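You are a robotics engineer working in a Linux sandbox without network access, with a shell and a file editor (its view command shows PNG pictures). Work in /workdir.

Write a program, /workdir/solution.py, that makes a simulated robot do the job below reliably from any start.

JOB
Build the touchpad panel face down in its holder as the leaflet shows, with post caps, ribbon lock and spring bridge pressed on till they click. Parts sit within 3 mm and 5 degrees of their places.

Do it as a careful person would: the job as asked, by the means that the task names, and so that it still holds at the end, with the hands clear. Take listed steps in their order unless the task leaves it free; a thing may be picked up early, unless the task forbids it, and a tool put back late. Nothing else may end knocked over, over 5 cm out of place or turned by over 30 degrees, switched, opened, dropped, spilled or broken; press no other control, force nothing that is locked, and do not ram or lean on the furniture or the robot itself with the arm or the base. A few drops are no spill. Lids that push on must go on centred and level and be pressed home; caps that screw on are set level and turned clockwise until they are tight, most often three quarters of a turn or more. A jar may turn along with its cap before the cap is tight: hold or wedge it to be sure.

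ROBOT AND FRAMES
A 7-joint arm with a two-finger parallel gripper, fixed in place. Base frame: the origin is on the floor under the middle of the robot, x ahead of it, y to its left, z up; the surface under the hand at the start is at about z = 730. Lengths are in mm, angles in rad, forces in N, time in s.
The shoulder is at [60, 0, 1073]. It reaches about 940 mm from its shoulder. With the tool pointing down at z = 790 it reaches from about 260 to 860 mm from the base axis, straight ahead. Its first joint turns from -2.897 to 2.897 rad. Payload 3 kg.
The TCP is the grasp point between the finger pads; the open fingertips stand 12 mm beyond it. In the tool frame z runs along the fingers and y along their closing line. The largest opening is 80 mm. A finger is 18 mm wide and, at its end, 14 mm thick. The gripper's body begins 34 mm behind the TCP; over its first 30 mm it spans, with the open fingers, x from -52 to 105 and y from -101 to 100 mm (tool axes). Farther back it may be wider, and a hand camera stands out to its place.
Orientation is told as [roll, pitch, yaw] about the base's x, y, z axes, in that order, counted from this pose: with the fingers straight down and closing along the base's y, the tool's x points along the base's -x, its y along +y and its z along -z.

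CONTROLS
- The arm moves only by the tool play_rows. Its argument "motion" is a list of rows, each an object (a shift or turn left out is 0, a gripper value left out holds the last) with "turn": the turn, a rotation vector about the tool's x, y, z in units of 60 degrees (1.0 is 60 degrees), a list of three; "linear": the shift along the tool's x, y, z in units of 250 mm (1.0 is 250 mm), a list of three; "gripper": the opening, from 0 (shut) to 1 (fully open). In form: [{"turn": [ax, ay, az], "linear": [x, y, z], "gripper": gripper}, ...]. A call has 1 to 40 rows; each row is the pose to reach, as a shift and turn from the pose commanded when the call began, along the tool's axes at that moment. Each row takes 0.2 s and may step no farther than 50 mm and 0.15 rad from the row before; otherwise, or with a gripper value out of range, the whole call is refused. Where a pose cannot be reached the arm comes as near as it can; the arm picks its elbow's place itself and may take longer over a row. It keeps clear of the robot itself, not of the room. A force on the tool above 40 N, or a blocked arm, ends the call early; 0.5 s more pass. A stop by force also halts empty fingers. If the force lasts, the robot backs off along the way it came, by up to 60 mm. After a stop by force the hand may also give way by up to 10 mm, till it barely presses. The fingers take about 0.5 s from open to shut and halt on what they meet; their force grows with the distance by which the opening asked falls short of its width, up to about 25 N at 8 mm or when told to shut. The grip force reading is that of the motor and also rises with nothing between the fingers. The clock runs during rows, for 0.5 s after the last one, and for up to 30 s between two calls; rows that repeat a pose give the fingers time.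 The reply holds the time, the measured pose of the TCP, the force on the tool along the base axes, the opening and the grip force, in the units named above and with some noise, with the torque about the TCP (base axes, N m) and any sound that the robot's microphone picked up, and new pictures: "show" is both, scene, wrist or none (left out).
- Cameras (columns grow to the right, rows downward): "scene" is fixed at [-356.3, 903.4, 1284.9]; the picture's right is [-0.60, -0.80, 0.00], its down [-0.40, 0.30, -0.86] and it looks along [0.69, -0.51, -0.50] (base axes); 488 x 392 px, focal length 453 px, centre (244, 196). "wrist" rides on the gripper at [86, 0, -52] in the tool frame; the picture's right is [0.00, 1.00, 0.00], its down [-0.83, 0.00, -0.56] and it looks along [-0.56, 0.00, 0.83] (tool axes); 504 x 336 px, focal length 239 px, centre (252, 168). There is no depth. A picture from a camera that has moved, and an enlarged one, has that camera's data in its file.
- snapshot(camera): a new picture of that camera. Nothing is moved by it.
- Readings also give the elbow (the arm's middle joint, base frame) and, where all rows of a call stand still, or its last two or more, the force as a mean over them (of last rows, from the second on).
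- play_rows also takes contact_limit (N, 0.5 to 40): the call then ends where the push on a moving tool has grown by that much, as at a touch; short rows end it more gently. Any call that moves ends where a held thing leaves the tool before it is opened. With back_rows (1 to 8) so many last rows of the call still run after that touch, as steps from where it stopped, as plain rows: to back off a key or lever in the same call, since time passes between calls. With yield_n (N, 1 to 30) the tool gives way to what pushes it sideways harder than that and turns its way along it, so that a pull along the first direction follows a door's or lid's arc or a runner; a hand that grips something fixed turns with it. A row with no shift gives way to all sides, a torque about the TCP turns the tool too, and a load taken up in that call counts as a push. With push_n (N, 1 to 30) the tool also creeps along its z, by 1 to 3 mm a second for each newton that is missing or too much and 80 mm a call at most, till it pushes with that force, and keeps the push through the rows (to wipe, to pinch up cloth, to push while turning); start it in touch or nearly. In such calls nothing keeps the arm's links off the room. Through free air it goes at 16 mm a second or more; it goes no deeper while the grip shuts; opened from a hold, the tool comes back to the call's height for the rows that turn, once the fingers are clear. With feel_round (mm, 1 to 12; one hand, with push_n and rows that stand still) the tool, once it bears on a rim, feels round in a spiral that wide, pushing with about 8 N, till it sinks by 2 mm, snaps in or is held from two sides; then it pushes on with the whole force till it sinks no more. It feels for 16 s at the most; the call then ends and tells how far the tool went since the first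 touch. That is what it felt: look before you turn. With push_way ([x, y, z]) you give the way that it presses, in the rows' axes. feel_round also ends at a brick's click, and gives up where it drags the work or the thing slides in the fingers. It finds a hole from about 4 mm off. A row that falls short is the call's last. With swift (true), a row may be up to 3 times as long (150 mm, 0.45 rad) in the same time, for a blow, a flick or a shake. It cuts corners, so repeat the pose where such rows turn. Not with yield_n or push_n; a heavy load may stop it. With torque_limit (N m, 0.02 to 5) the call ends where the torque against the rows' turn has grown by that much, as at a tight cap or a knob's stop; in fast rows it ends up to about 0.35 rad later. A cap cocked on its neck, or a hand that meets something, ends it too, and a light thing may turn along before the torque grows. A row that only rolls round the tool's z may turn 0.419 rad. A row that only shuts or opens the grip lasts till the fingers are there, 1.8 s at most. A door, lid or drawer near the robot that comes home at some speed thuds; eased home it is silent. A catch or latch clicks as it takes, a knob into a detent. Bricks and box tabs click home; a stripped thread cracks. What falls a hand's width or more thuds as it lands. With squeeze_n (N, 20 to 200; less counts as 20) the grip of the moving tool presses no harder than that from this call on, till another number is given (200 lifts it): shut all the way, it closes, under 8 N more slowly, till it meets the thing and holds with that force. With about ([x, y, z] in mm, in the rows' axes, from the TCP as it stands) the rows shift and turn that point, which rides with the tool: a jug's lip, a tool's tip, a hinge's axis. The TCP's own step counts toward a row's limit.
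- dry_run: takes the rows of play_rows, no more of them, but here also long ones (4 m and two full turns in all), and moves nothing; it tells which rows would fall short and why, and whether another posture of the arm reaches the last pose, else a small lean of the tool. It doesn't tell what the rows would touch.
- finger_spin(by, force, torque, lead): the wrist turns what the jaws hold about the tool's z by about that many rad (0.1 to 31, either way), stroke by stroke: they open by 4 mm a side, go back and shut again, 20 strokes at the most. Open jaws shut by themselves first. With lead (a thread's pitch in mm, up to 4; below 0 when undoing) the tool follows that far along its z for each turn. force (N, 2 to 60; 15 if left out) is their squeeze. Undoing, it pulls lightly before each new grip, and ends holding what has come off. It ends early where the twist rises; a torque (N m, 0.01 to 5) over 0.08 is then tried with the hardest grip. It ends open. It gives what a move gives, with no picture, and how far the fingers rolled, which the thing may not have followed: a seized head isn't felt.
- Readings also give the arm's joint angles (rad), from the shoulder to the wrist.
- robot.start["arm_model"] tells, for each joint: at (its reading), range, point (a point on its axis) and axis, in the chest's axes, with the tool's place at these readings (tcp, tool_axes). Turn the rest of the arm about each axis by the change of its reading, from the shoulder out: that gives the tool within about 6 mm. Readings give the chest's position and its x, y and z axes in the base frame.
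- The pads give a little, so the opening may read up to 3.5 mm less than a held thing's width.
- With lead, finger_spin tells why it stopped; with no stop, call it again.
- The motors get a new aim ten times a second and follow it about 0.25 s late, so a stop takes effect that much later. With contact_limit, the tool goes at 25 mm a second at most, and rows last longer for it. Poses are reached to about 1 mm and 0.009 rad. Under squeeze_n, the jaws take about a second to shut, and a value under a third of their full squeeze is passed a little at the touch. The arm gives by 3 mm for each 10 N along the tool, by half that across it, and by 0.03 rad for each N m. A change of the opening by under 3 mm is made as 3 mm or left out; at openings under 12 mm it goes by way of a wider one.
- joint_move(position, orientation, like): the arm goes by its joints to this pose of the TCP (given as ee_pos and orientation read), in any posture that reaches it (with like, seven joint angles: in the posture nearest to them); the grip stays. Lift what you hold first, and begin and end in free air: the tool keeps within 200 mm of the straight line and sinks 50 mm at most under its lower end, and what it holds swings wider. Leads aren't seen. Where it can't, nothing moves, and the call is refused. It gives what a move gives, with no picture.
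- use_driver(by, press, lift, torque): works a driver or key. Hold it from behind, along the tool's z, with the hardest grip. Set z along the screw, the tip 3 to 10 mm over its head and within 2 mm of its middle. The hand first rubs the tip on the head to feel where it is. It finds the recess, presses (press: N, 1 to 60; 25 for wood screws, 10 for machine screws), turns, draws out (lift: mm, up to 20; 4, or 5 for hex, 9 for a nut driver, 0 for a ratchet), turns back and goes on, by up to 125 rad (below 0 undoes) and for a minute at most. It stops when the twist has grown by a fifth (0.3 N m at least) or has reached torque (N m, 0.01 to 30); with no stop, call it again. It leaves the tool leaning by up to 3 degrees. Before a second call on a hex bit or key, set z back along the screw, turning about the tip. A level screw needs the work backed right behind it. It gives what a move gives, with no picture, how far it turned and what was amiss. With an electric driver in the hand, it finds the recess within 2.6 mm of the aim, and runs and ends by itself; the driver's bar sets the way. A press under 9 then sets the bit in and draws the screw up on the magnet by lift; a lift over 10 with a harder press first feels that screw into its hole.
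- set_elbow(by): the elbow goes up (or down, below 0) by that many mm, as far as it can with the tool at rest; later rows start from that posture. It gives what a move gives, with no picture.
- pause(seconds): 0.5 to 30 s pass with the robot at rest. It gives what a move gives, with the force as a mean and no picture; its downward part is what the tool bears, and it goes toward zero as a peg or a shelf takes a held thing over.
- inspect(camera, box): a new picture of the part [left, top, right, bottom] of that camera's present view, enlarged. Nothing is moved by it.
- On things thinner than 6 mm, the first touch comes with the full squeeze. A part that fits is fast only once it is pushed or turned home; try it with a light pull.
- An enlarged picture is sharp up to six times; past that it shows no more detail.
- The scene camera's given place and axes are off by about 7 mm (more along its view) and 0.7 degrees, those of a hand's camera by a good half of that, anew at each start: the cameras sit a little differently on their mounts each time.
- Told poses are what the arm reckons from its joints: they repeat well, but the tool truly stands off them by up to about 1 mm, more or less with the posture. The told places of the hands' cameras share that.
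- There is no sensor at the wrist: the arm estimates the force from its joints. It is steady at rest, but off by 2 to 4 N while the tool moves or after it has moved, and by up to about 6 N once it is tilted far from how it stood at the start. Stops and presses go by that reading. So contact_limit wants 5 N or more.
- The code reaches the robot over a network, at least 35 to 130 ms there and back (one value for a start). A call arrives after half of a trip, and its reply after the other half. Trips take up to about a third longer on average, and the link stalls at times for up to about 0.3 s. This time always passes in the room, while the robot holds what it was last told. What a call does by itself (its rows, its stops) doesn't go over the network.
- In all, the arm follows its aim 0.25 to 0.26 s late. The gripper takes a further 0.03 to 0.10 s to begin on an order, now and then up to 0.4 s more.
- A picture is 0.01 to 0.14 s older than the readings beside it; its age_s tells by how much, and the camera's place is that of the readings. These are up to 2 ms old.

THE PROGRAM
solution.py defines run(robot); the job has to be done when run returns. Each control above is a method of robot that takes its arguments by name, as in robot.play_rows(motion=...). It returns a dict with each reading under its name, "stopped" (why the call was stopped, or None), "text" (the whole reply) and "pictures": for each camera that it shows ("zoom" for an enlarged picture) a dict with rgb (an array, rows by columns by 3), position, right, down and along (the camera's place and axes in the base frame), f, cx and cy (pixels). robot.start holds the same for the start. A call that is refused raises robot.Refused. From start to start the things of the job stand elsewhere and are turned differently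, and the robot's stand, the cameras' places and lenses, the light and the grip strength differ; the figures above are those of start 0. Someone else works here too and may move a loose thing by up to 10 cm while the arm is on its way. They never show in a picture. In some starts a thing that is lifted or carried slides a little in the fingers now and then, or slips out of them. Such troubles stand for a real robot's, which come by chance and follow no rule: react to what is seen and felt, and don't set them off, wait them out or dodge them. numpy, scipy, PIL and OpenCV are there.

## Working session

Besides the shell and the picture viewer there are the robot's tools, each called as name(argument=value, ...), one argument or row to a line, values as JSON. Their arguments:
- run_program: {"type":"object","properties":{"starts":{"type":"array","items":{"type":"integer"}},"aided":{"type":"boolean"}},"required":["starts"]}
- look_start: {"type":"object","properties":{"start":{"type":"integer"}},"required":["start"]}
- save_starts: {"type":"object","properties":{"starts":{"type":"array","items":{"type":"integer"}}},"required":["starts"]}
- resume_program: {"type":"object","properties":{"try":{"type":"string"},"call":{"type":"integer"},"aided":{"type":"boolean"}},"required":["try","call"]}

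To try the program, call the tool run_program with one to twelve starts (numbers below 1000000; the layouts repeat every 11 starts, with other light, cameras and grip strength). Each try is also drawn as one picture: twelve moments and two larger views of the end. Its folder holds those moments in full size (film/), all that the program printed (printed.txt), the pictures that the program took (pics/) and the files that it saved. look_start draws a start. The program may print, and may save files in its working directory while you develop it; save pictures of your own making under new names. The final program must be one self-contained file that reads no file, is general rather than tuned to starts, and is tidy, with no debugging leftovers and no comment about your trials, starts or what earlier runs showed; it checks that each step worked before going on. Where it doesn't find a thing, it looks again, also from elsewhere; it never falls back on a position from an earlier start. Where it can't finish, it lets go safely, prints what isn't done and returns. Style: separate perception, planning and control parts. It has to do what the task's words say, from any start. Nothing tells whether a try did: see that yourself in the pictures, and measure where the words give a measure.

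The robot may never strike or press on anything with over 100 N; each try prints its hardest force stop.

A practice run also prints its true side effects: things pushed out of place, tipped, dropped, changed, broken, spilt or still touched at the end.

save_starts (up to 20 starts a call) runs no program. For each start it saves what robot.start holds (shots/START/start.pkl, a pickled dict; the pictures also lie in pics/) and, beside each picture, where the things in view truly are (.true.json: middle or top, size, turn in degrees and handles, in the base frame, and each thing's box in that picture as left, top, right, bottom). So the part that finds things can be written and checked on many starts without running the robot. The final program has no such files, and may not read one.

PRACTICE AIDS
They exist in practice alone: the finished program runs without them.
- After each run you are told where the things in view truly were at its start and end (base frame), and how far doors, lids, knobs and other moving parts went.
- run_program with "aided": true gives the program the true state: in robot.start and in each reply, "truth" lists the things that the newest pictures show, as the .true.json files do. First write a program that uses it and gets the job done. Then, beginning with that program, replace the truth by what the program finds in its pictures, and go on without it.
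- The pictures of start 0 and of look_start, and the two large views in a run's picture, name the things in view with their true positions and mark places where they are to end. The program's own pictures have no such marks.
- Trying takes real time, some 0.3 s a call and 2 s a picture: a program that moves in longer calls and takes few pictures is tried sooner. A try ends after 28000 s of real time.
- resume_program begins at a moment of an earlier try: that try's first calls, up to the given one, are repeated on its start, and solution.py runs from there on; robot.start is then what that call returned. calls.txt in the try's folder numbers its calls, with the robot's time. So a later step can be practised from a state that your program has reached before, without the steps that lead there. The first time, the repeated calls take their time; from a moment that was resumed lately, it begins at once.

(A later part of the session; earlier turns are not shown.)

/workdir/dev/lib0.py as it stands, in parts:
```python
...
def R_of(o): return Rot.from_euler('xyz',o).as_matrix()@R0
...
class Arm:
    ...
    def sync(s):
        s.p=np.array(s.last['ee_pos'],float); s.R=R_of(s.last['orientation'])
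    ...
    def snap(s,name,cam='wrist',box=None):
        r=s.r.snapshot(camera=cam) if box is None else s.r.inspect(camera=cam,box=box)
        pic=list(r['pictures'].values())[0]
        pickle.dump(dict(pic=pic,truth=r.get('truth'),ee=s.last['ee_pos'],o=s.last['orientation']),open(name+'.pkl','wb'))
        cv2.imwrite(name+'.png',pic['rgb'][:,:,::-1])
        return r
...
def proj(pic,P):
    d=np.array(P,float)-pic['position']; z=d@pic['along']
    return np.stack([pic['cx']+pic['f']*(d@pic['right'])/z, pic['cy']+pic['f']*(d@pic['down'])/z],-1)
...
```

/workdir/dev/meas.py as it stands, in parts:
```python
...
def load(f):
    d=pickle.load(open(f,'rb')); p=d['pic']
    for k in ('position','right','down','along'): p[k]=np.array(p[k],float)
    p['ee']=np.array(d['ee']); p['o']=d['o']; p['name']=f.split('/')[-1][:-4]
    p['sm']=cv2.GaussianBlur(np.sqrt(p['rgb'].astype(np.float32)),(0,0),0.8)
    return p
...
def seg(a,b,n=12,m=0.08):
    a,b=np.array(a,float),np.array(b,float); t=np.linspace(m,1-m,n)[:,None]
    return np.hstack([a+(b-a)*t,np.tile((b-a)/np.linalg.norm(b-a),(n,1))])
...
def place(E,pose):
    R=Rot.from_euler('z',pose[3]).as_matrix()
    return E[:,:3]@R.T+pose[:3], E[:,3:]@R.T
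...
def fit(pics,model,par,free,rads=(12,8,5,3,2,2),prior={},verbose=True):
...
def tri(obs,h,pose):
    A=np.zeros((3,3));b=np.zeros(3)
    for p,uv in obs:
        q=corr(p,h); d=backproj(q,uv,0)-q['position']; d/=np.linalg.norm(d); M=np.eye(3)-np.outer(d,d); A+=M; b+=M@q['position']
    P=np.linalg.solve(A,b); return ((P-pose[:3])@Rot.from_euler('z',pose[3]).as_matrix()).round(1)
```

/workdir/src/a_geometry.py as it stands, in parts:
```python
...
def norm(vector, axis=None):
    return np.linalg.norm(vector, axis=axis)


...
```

View /workdir/view/a.png

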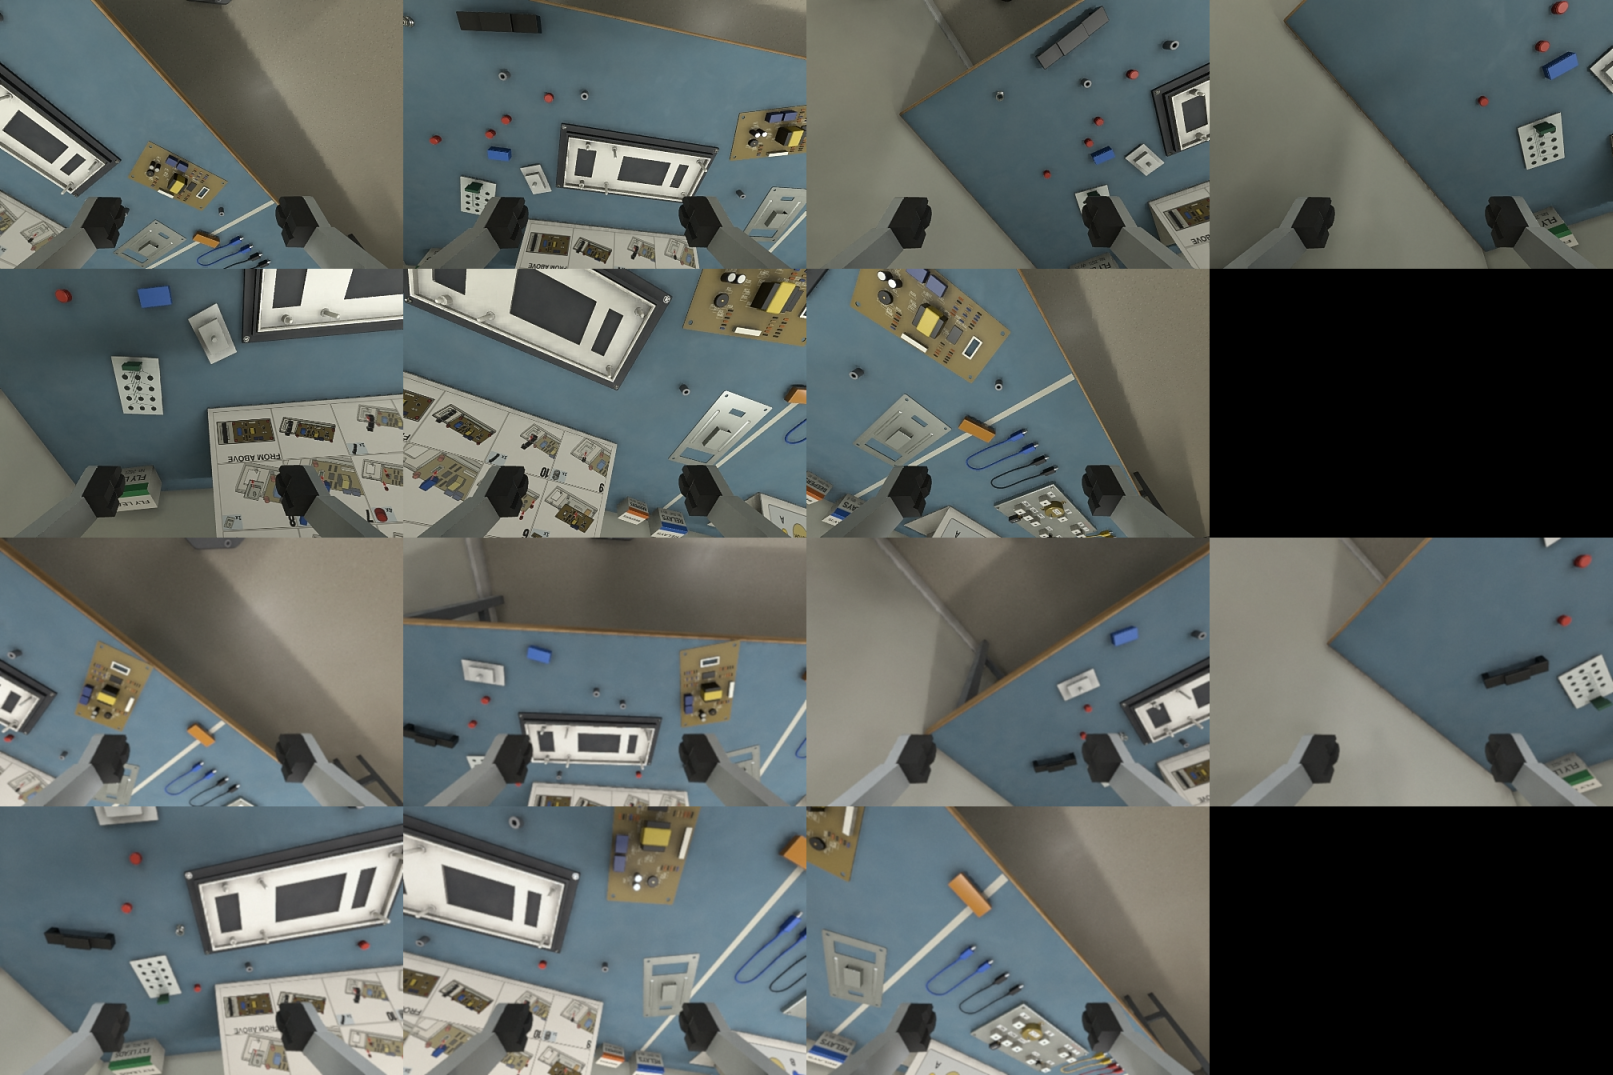

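```bash
cd /workdir
cat > dev/s2.py <<'E'
import pickle,cv2,numpy as np,json
from lib0 import proj
TR={}
for L in range(11):
    d=pickle.load(open(f'/workdir/runs/009_start{L+11}/survey.pkl','rb'))
    al=json.load(open(f'/workdir/shots/{L}/pics/000_scene.true.json'))['things']+d['truth']
    for v in d['views']: al+=v['truth'] or []
    T=[]
    for t in al:
        if not any(u['name']==t['name'] and np.linalg.norm(np.subtract(u['centre'],t['centre']))<5 for u in T): T.append(t)
    TR[L]=T
    print(L,len([t for t in T if t['name'].split()[0] not in('blue','black','red','yellow','green')]),[(t['centre'],t['yaw']) for t in T if 'frame' in t['name']], set(t['name'] for t in T)-set(t['name'] for t in TR[0]))
pickle.dump(TR,open('truth.pkl','wb'))
M=[]
for L in range(11):
    d=pickle.load(open(f'/workdir/runs/009_start{L+11}/survey.pkl','rb'))
    a=0 if L in(2,8) else np.pi/4
    X,Y=np.meshgrid(np.arange(-700,700,2.5),np.arange(1100,250,-2.5))
    P=np.stack([Y*np.cos(a)+X*np.sin(a),Y*np.sin(a)-X*np.cos(a),730+0*X],-1)
    best=np.full(X.shape,1e9);im=np.zeros(X.shape+(3,),np.uint8)
    for v in d['views']:
        p=v['pic'];u=proj(p,P).astype(np.float32);z=(P-p['position'])@p['along']
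        ok=(z>0)&(u[...,0]>0)&(u[...,0]<503)&(u[...,1]>0)&(u[...,1]<335)&~((u[...,1]>240)&(abs(u[...,0]-252)>80))
        c=np.linalg.norm(P-p['position'],axis=2);m=ok&(c<best);best[m]=c[m]
        im[m]=cv2.remap(p['rgb'],u[...,0],u[...,1],cv2.INTER_LINEAR)[m]
    M.append(im)
M.append(M[0]*0)
cv2.imwrite('/workdir/view/a.png',np.vstack([np.hstack(M[i:i+3]) for i in range(0,12,3)])[:,:,::-1])
E
cd dev; python3 s2.py
```

```text
0 18 [([420.0, 434.0, 753.0], -45.0)] set()
1 18 [([491.0, 363.0, 753.0], -45.0)] {'blue lead'}
2 17 [([604.0, 160.0, 753.0], -90.0)] set()
3 18 [([420.0, 434.0, 753.0], -45.0)] {'black plug', 'blue lead'}
4 18 [([526.0, 470.0, 753.0], -45.0)] set()
5 17 [([491.0, 505.0, 753.0], -45.0)] set()
6 18 [([420.0, 363.0, 753.0], -45.0)] set()
7 18 [([491.0, 505.0, 753.0], -45.0)] {'black plug'}
8 17 [([654.0, 110.0, 753.0], -90.0)] set()
9 19 [([420.0, 434.0, 753.0], -45.0)] {'black plug', 'lead carton', 'blue lead'}
10 17 [([455.0, 399.0, 753.0], -45.0)] set()
```

View /workdir/view/a.png

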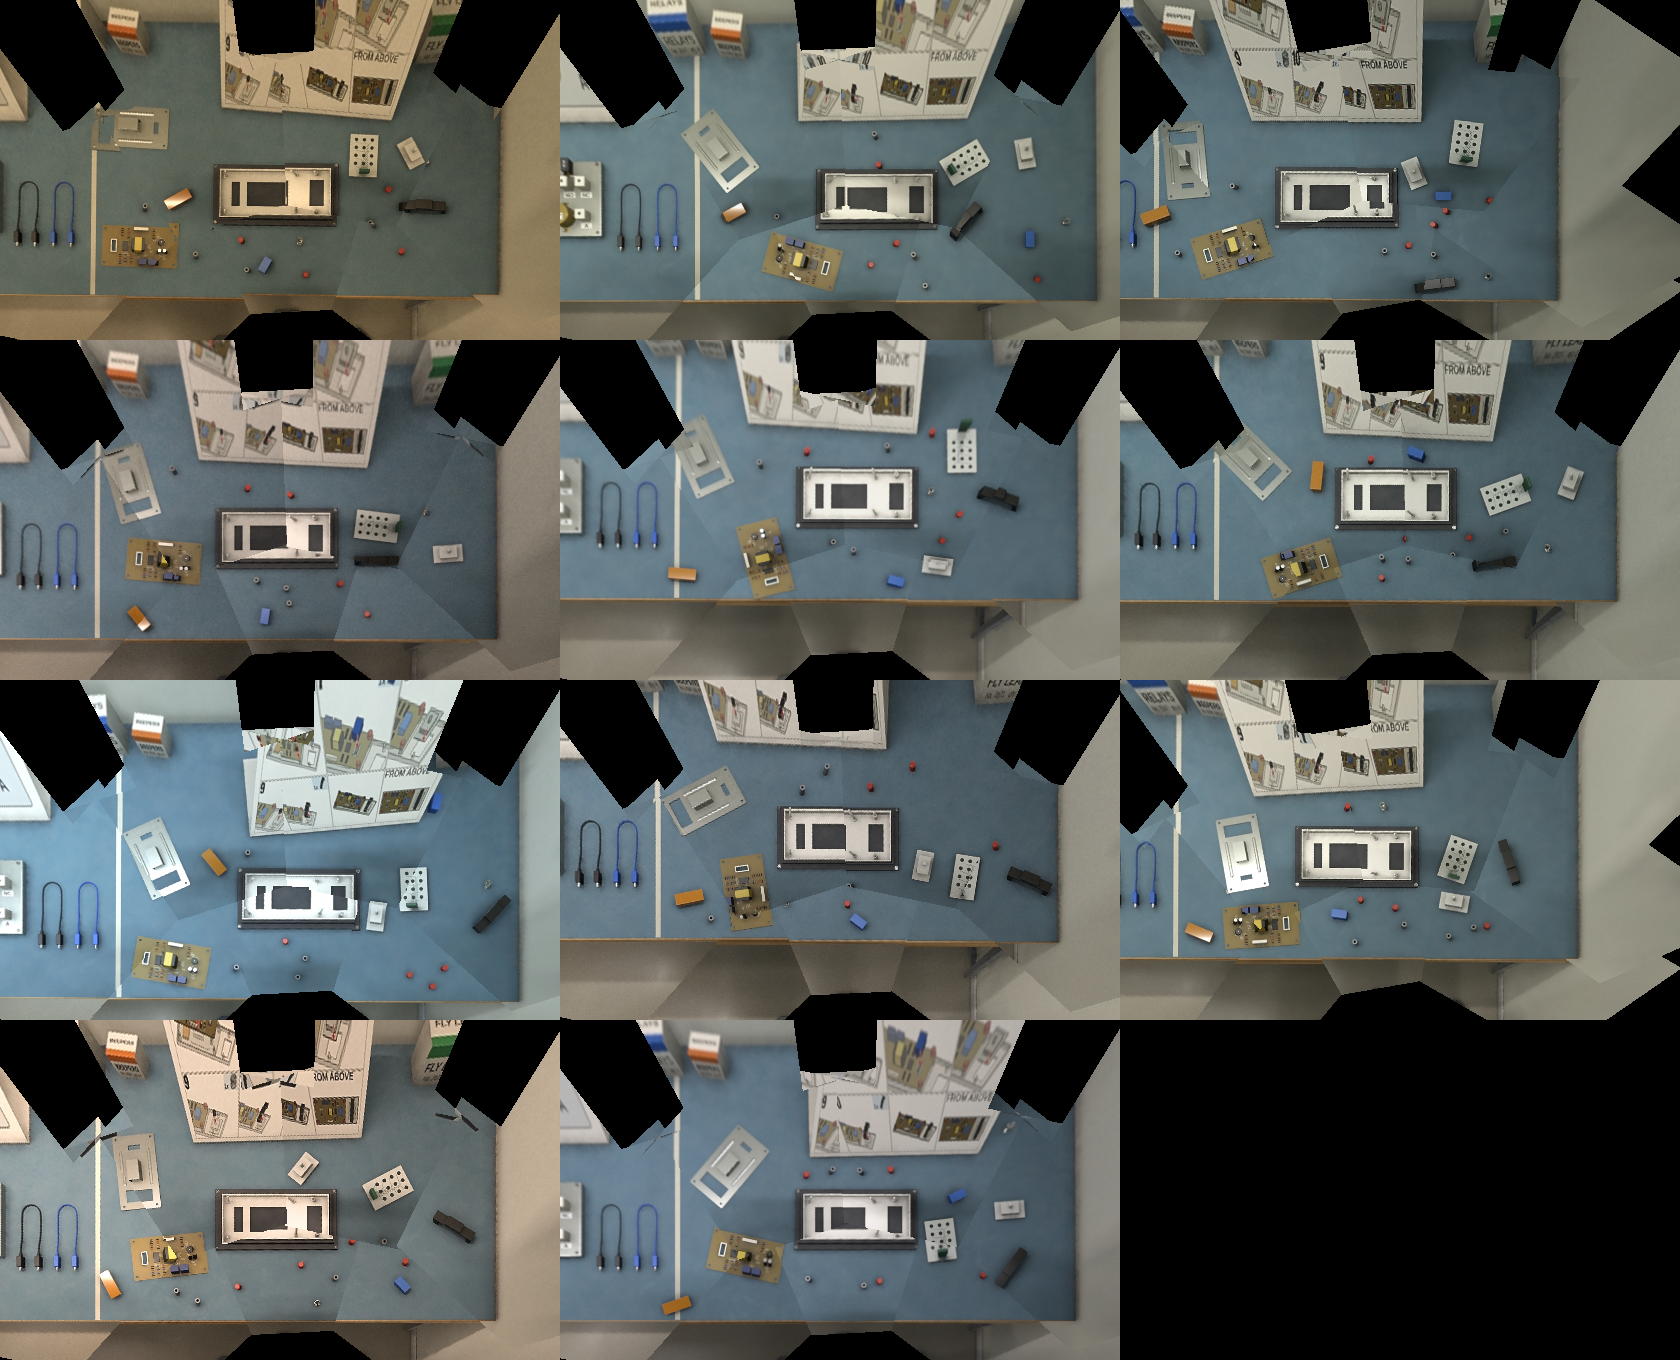

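```bash
cd /workdir; cat > dev/f4.py <<'E'
from meas import *
par0=pickle.load(open('par8.pkl','rb')); Hh={f'h{i}':par0[f'h{i}'] for i in range(7)}; h=np.array(list(Hh.values()))
a=load('/workdir/runs/003_start8/l1.pkl'); b=load('/workdir/runs/004_start8/l1.pkl'); c=load('/workdir/runs/003_start8/l0.pkl')
Z=np.zeros(4)
k=504/2352
f=lambda x,y:(504-x*k,336-y*k)
C=[tri([(a,(167,132)),(b,f(1716,1329))],h,Z),tri([(a,(399,121)),(b,f(286,1407))],h,Z),tri([(a,(427,302)),(b,f(257,364))],h,Z),tri([(a,(162,308)),(b,f(1683,347))],h,Z)]
print(C,[np.linalg.norm(C[i]-C[i-1]) for i in range(4)])
par=dict(Hh,x=812,y=150,z=733,yaw=-1.5,W=420,H=297,tilt=0.6)
def model(q,p):
    W,H,t=q['W']/2,q['H'],q['tilt']; c=[(-W,0,0),(W,0,0),(W,H*np.sin(t),H*np.cos(t)),(-W,H*np.sin(t),H*np.cos(t))]
    return place(np.vstack([seg(c[i],c[(i+1)%4],30) for i in range(4)]),np.array([q['x'],q['y'],q['z'],q['yaw']]))
m=(C[0]+C[1])/2; par.update(x=m[0],y=m[1],z=m[2],yaw=np.arctan2(*(C[0]-C[1])[1::-1]),W=np.linalg.norm(C[0]-C[1]),H=np.linalg.norm(C[1]-C[2]))
d=(C[2]+C[3])/2-m; par['tilt']=np.arctan2(np.hypot(*d[:2]),d[2])
par=fit([a,b,c],model,par,'x y z yaw W H tilt'.split(),rads=(6,4,3,2))
E
cd dev; python3 f4.py; cd ..; cat dev/lib0.py > solution.py; cat >> solution.py <<'E'
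def run(robot):
    a=Arm(robot)
    sc=robot.start['pictures']['scene']
    for k in ('position','right','down','along'): sc[k]=np.array(sc[k],float)
    def jm(p,yaw,q):
        t=a.last['time_s']; a.last=robot.joint_move(position=list(p),orientation=[0,0,yaw],like=q); a.sync(); print(round(a.last['time_s']-t,1),a.last['ee_pos'],a.last['orientation'],a.last['joint angles'])
    P=np.array([430.,400,900])
    d=P-sc['position']; az=np.arctan2(d[1],d[0])
    for i,y in enumerate((az+np.pi/2,az+np.pi)):
        jm(P,y,[.82,.2,0,2.2,0,.7,.82-y])
        u=proj(sc,P+[0,0,130]); a.snap(f'hand{i}','scene',[int(u[0]-125),int(u[1]-100),int(u[0]+125),int(u[1]+100)])
    jm([600,-200,850],-0.3,[-.35,.2,0,2.2,0,.7,0])
    jm([603,-200,850],-0.3,[-.35,.2,0,2.2,0,.7,0])
    jm([450,100,850],2.5,[.2,.2,0,2.2,0,.7,-2.3])
    print(a.last['text'])
E
```

```text
[array([832.8, -55.6, 729.4]), array([800. , 362.9, 740.4]), array([927.7, 356.4, 998.2]), array([971.5, -40.4, 994.5])] [np.float64(299.57760263410887), np.float64(419.92748183466153), np.float64(287.76792733034034), np.float64(399.22721600612346)]
med res 0.09 {'x': 816.03, 'y': 157.44, 'z': 734.49, 'yaw': -1.509, 'W': 420.33, 'H': 293.8, 'tilt': 0.52}
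```

run_program(
  starts=[8],
)

```text
start 8: the program ran to its end; ended at 14 s after 7 calls; force stops 0; side effects: none; picture: runs/010_start8/film.png
truly, at the start (base frame, mm): display lens middle [462.0, 498.0, 737.0], turned 158.0 degrees; touchpad middle [648.0, -140.0, 745.0], turned 161.0 degrees; backing plate middle [663.0, 397.0, 736.0], turned -170.0 degrees; circuit board middle [483.0, 345.0, 742.0], turned -86.0 degrees; grey spacer middle [455.0, -117.0, 738.0], turned -112.0 degrees; grey spacer middle [476.0, -177.0, 738.0], turned -133.0 degrees; grey spacer middle [439.0, 113.0, 738.0], turned 57.0 degrees; grey spacer middle [482.0, -6.0, 738.0], turned 120.0 degrees; door button middle [543.0, -130.0, 742.0], turned 170.0 degrees; button spring middle [777.0, 45.0, 738.0], turned -52.0 degrees; post cap middle [525.0, 15.0, 736.0], turned 66.0 degrees; post cap middle [483.0, -211.0, 736.0], turned 89.0 degrees; post cap middle [545.0, 101.0, 736.0], turned -120.0 degrees; post cap middle [776.0, 133.0, 736.0], turned -79.0 degrees; ribbon lock middle [508.0, 152.0, 737.0], turned 172.0 degrees; spring bridge middle [638.0, -268.0, 743.0], turned -71.0 degrees
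truly, at the end (base frame, mm): display lens middle [462.0, 498.0, 737.0], turned 158.0 degrees; touchpad middle [648.0, -140.0, 745.0], turned 161.0 degrees; backing plate middle [663.0, 397.0, 736.0], turned -170.0 degrees; circuit board middle [483.0, 345.0, 742.0], turned -86.0 degrees; grey spacer middle [455.0, -117.0, 738.0], turned -112.0 degrees; grey spacer middle [476.0, -177.0, 738.0], turned -133.0 degrees; grey spacer middle [439.0, 113.0, 738.0], turned 57.0 degrees; grey spacer middle [482.0, -6.0, 738.0], turned 120.0 degrees; door button middle [543.0, -130.0, 742.0], turned 170.0 degrees; button spring middle [777.0, 45.0, 738.0], turned -52.0 degrees; post cap middle [525.0, 15.0, 736.0], turned 66.0 degrees; post cap middle [483.0, -211.0, 736.0], turned 89.0 degrees; post cap middle [545.0, 101.0, 736.0], turned -120.0 degrees; post cap middle [776.0, 133.0, 736.0], turned -79.0 degrees; ribbon lock middle [508.0, 152.0, 737.0], turned 172.0 degrees; spring bridge middle [638.0, -268.0, 743.0], turned -71.0 degrees
2.5 [430.1, 399.8, 900.0] [-0.002, -0.002, 1.067] [0.789, 0.244, 0.035, 2.239, -0.016, 0.656, -0.23]
3.7 [429.8, 399.6, 900.3] [0.0, -0.002, 2.643] [0.791, 0.243, 0.033, 2.239, -0.01, 0.661, -1.812]
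3.3 [599.3, -200.4, 850.0] [0.005, 0.002, -0.3] [-0.351, 0.417, -0.005, 2.126, 0.012, 0.599, -0.066]
0.8 [602.5, -199.6, 850.1] [0.005, 0.002, -0.298] [-0.349, 0.424, -0.005, 2.117, 0.012, 0.604, -0.065]
3.7 [450.0, 99.7, 850.1] [0.003, 0.0, 2.503] [0.113, 0.049, 0.134, 2.717, -0.023, 0.377, -2.236]
time_s: 14.0
ee_pos: [450.0, 99.7, 850.1]
orientation: [0.003, 0.0, 2.503]
wrist_force: [0.9, 1.4, -1.0]
moment: [-0.06, 0.07, -0.01]
opening: 80.0
grasp_force: 0.1
joint angles: [0.113, 0.049, 0.134, 2.717, -0.023, 0.377, -2.236]
elbow: [154.9, 21.9, 1385.0]
chest position: [-0.1, 0.1, 1073.0]
chest axes: [[1.0, 0.0, 0.0], [0.0, 1.0, 0.0], [0.0, 0.0, 1.0]]
```

```bash
cd /workdir; cat > dev/f5.py <<'E'
from meas import *
L=[]
for i in range(2):
    p=load(f'/workdir/runs/010_start8/hand{i}.pkl'); R=R_of(p['o']); im=cv2.resize(p['rgb'][:,:,::-1].copy(),None,fx=1.8,fy=1.8,interpolation=cv2.INTER_CUBIC)
    def pt(t): return tuple((proj(p,p['ee']+R@np.array(t,float))*1.8).astype(int))
    for a in range(-150,151,50):
        v=(lambda a,z:(0,a,z)) if i==1 else (lambda a,z:(a,0,z))
        cv2.line(im,pt(v(a,0)),pt(v(a,-300)),(0,255,255),1)
        cv2.putText(im,str(a),pt(v(a,25)),0,.45,(0,255,255))
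    for z in range(0,-301,-50): cv2.line(im,pt(v(-150,z)),pt(v(150,z)),(0,255,255),1); cv2.putText(im,str(z),pt(v(160,z)),0,.45,(0,255,255))
    L.append(im)
cv2.imwrite('/workdir/view/a.png',np.hstack(L))
E
cd dev; python3 f5.py
```

```text
(no output)
```

View /workdir/view/a.png

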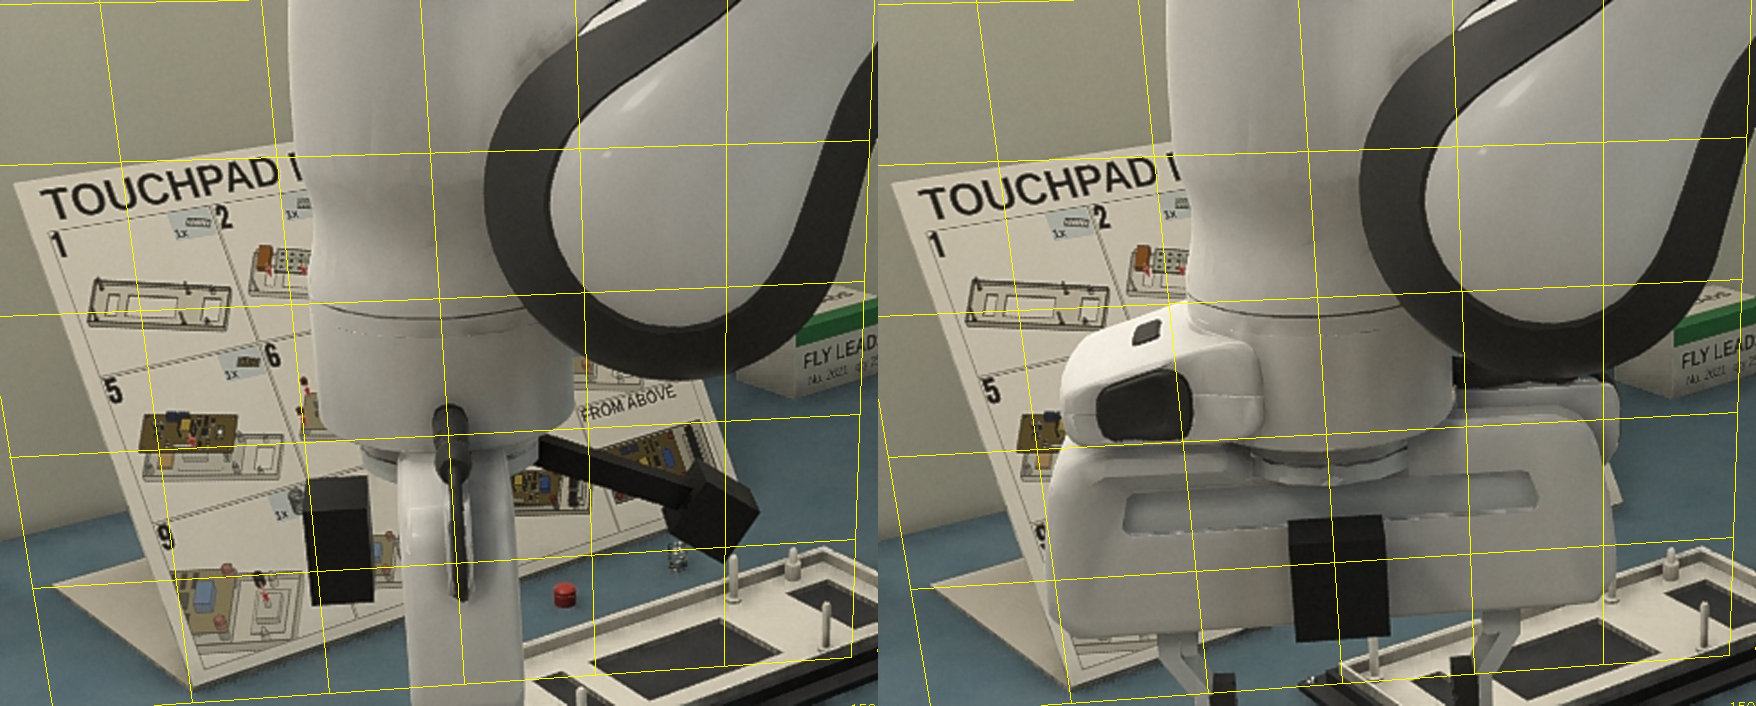

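```bash
cd /workdir; ls; cat src/a_geometry.py; ls dev runs; nproc; free -g
```

```text
dev
pics
runs
shots
solution.py
src
start0
view
"""Assembles the touchpad panel in its holder, in the order of the leaflet.

Lengths are in mm, angles in rad and forces in N. Poses are 4 x 4 matrices in
the base frame unless their name says otherwise.
"""
from dataclasses import dataclass, field

import cv2
import numpy as np
from scipy.spatial.transform import Rotation


class Failure(Exception):
    """A step could not be done."""


# ---------------------------------------------------------------------------
# Geometry
# ---------------------------------------------------------------------------

FINGERS_DOWN = np.diag([-1.0, 1.0, -1.0, 1.0])


def pose(position=(0, 0, 0), turn=(0, 0, 0)):
    """The pose with this position and rotation vector."""
    matrix = np.eye(4)
    matrix[:3, :3] = Rotation.from_rotvec(turn).as_matrix()
    matrix[:3, 3] = position
    return matrix


def level_pose(x, y, z, yaw=0.0):
    return pose((x, y, z), (0, 0, yaw))


def tool_pose(position, yaw, lean=0.0):
    """Fingers down, turned by yaw, their tips leaning toward the yaw's direction."""
    return pose(position, (0, 0, yaw)) @ pose(turn=(0, -lean, 0)) @ FINGERS_DOWN


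def inverse(matrix):
    return np.linalg.inv(matrix)


def apply(matrix, points):
    return np.asarray(points, float) @ matrix[:3, :3].T + matrix[:3, 3]


def shifted(matrix, by):
    return pose(by) @ matrix


def turn_of(matrix):
    return Rotation.from_matrix(matrix[:3, :3]).as_rotvec()


def yaw_of(matrix):
    """The turn about the vertical, taken from the y axis."""
    return np.arctan2(-matrix[0, 1], matrix[1, 1])


def tilt_of(matrix):
    return np.arccos(np.clip(matrix[2, 2], -1, 1))


def wrap(angle, low=-np.pi):
    return (angle - low) % (2 * np.pi) + low


def norm(vector, axis=None):
    return np.linalg.norm(vector, axis=axis)


def gap(a, b):
    """The level distance between two poses."""
    return norm(a[:2, 3] - b[:2, 3])


def blend(a, b, share):
    """The pose that lies this share of the straight way from a to b."""
    result = a @ pose(turn=share * turn_of(inverse(a) @ b))
    result[:3, 3] = a[:3, 3] + share * (b[:3, 3] - a[:3, 3])
    return result

dev:
collect1.py
f1.py
f2.py
f3.py
f4.py
f5.py
leaf.py
lib0.py
m.py
meas.py
mont.py
par8.pkl
s1.py
s2.py
truth.pkl

runs:
002_start1
003_start8
004_start8
005_start8
006_start8
007_start8
008_start8
009_start11
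009_start12
009_start13
009_start14
009_start15
009_start16
009_start17
009_start18
009_start19
009_start20
009_start21
010_start8
2
               total        used        free      shared  buff/cache   available
Mem:               3           0           3           0           0           3
Swap:              0           0           0
```

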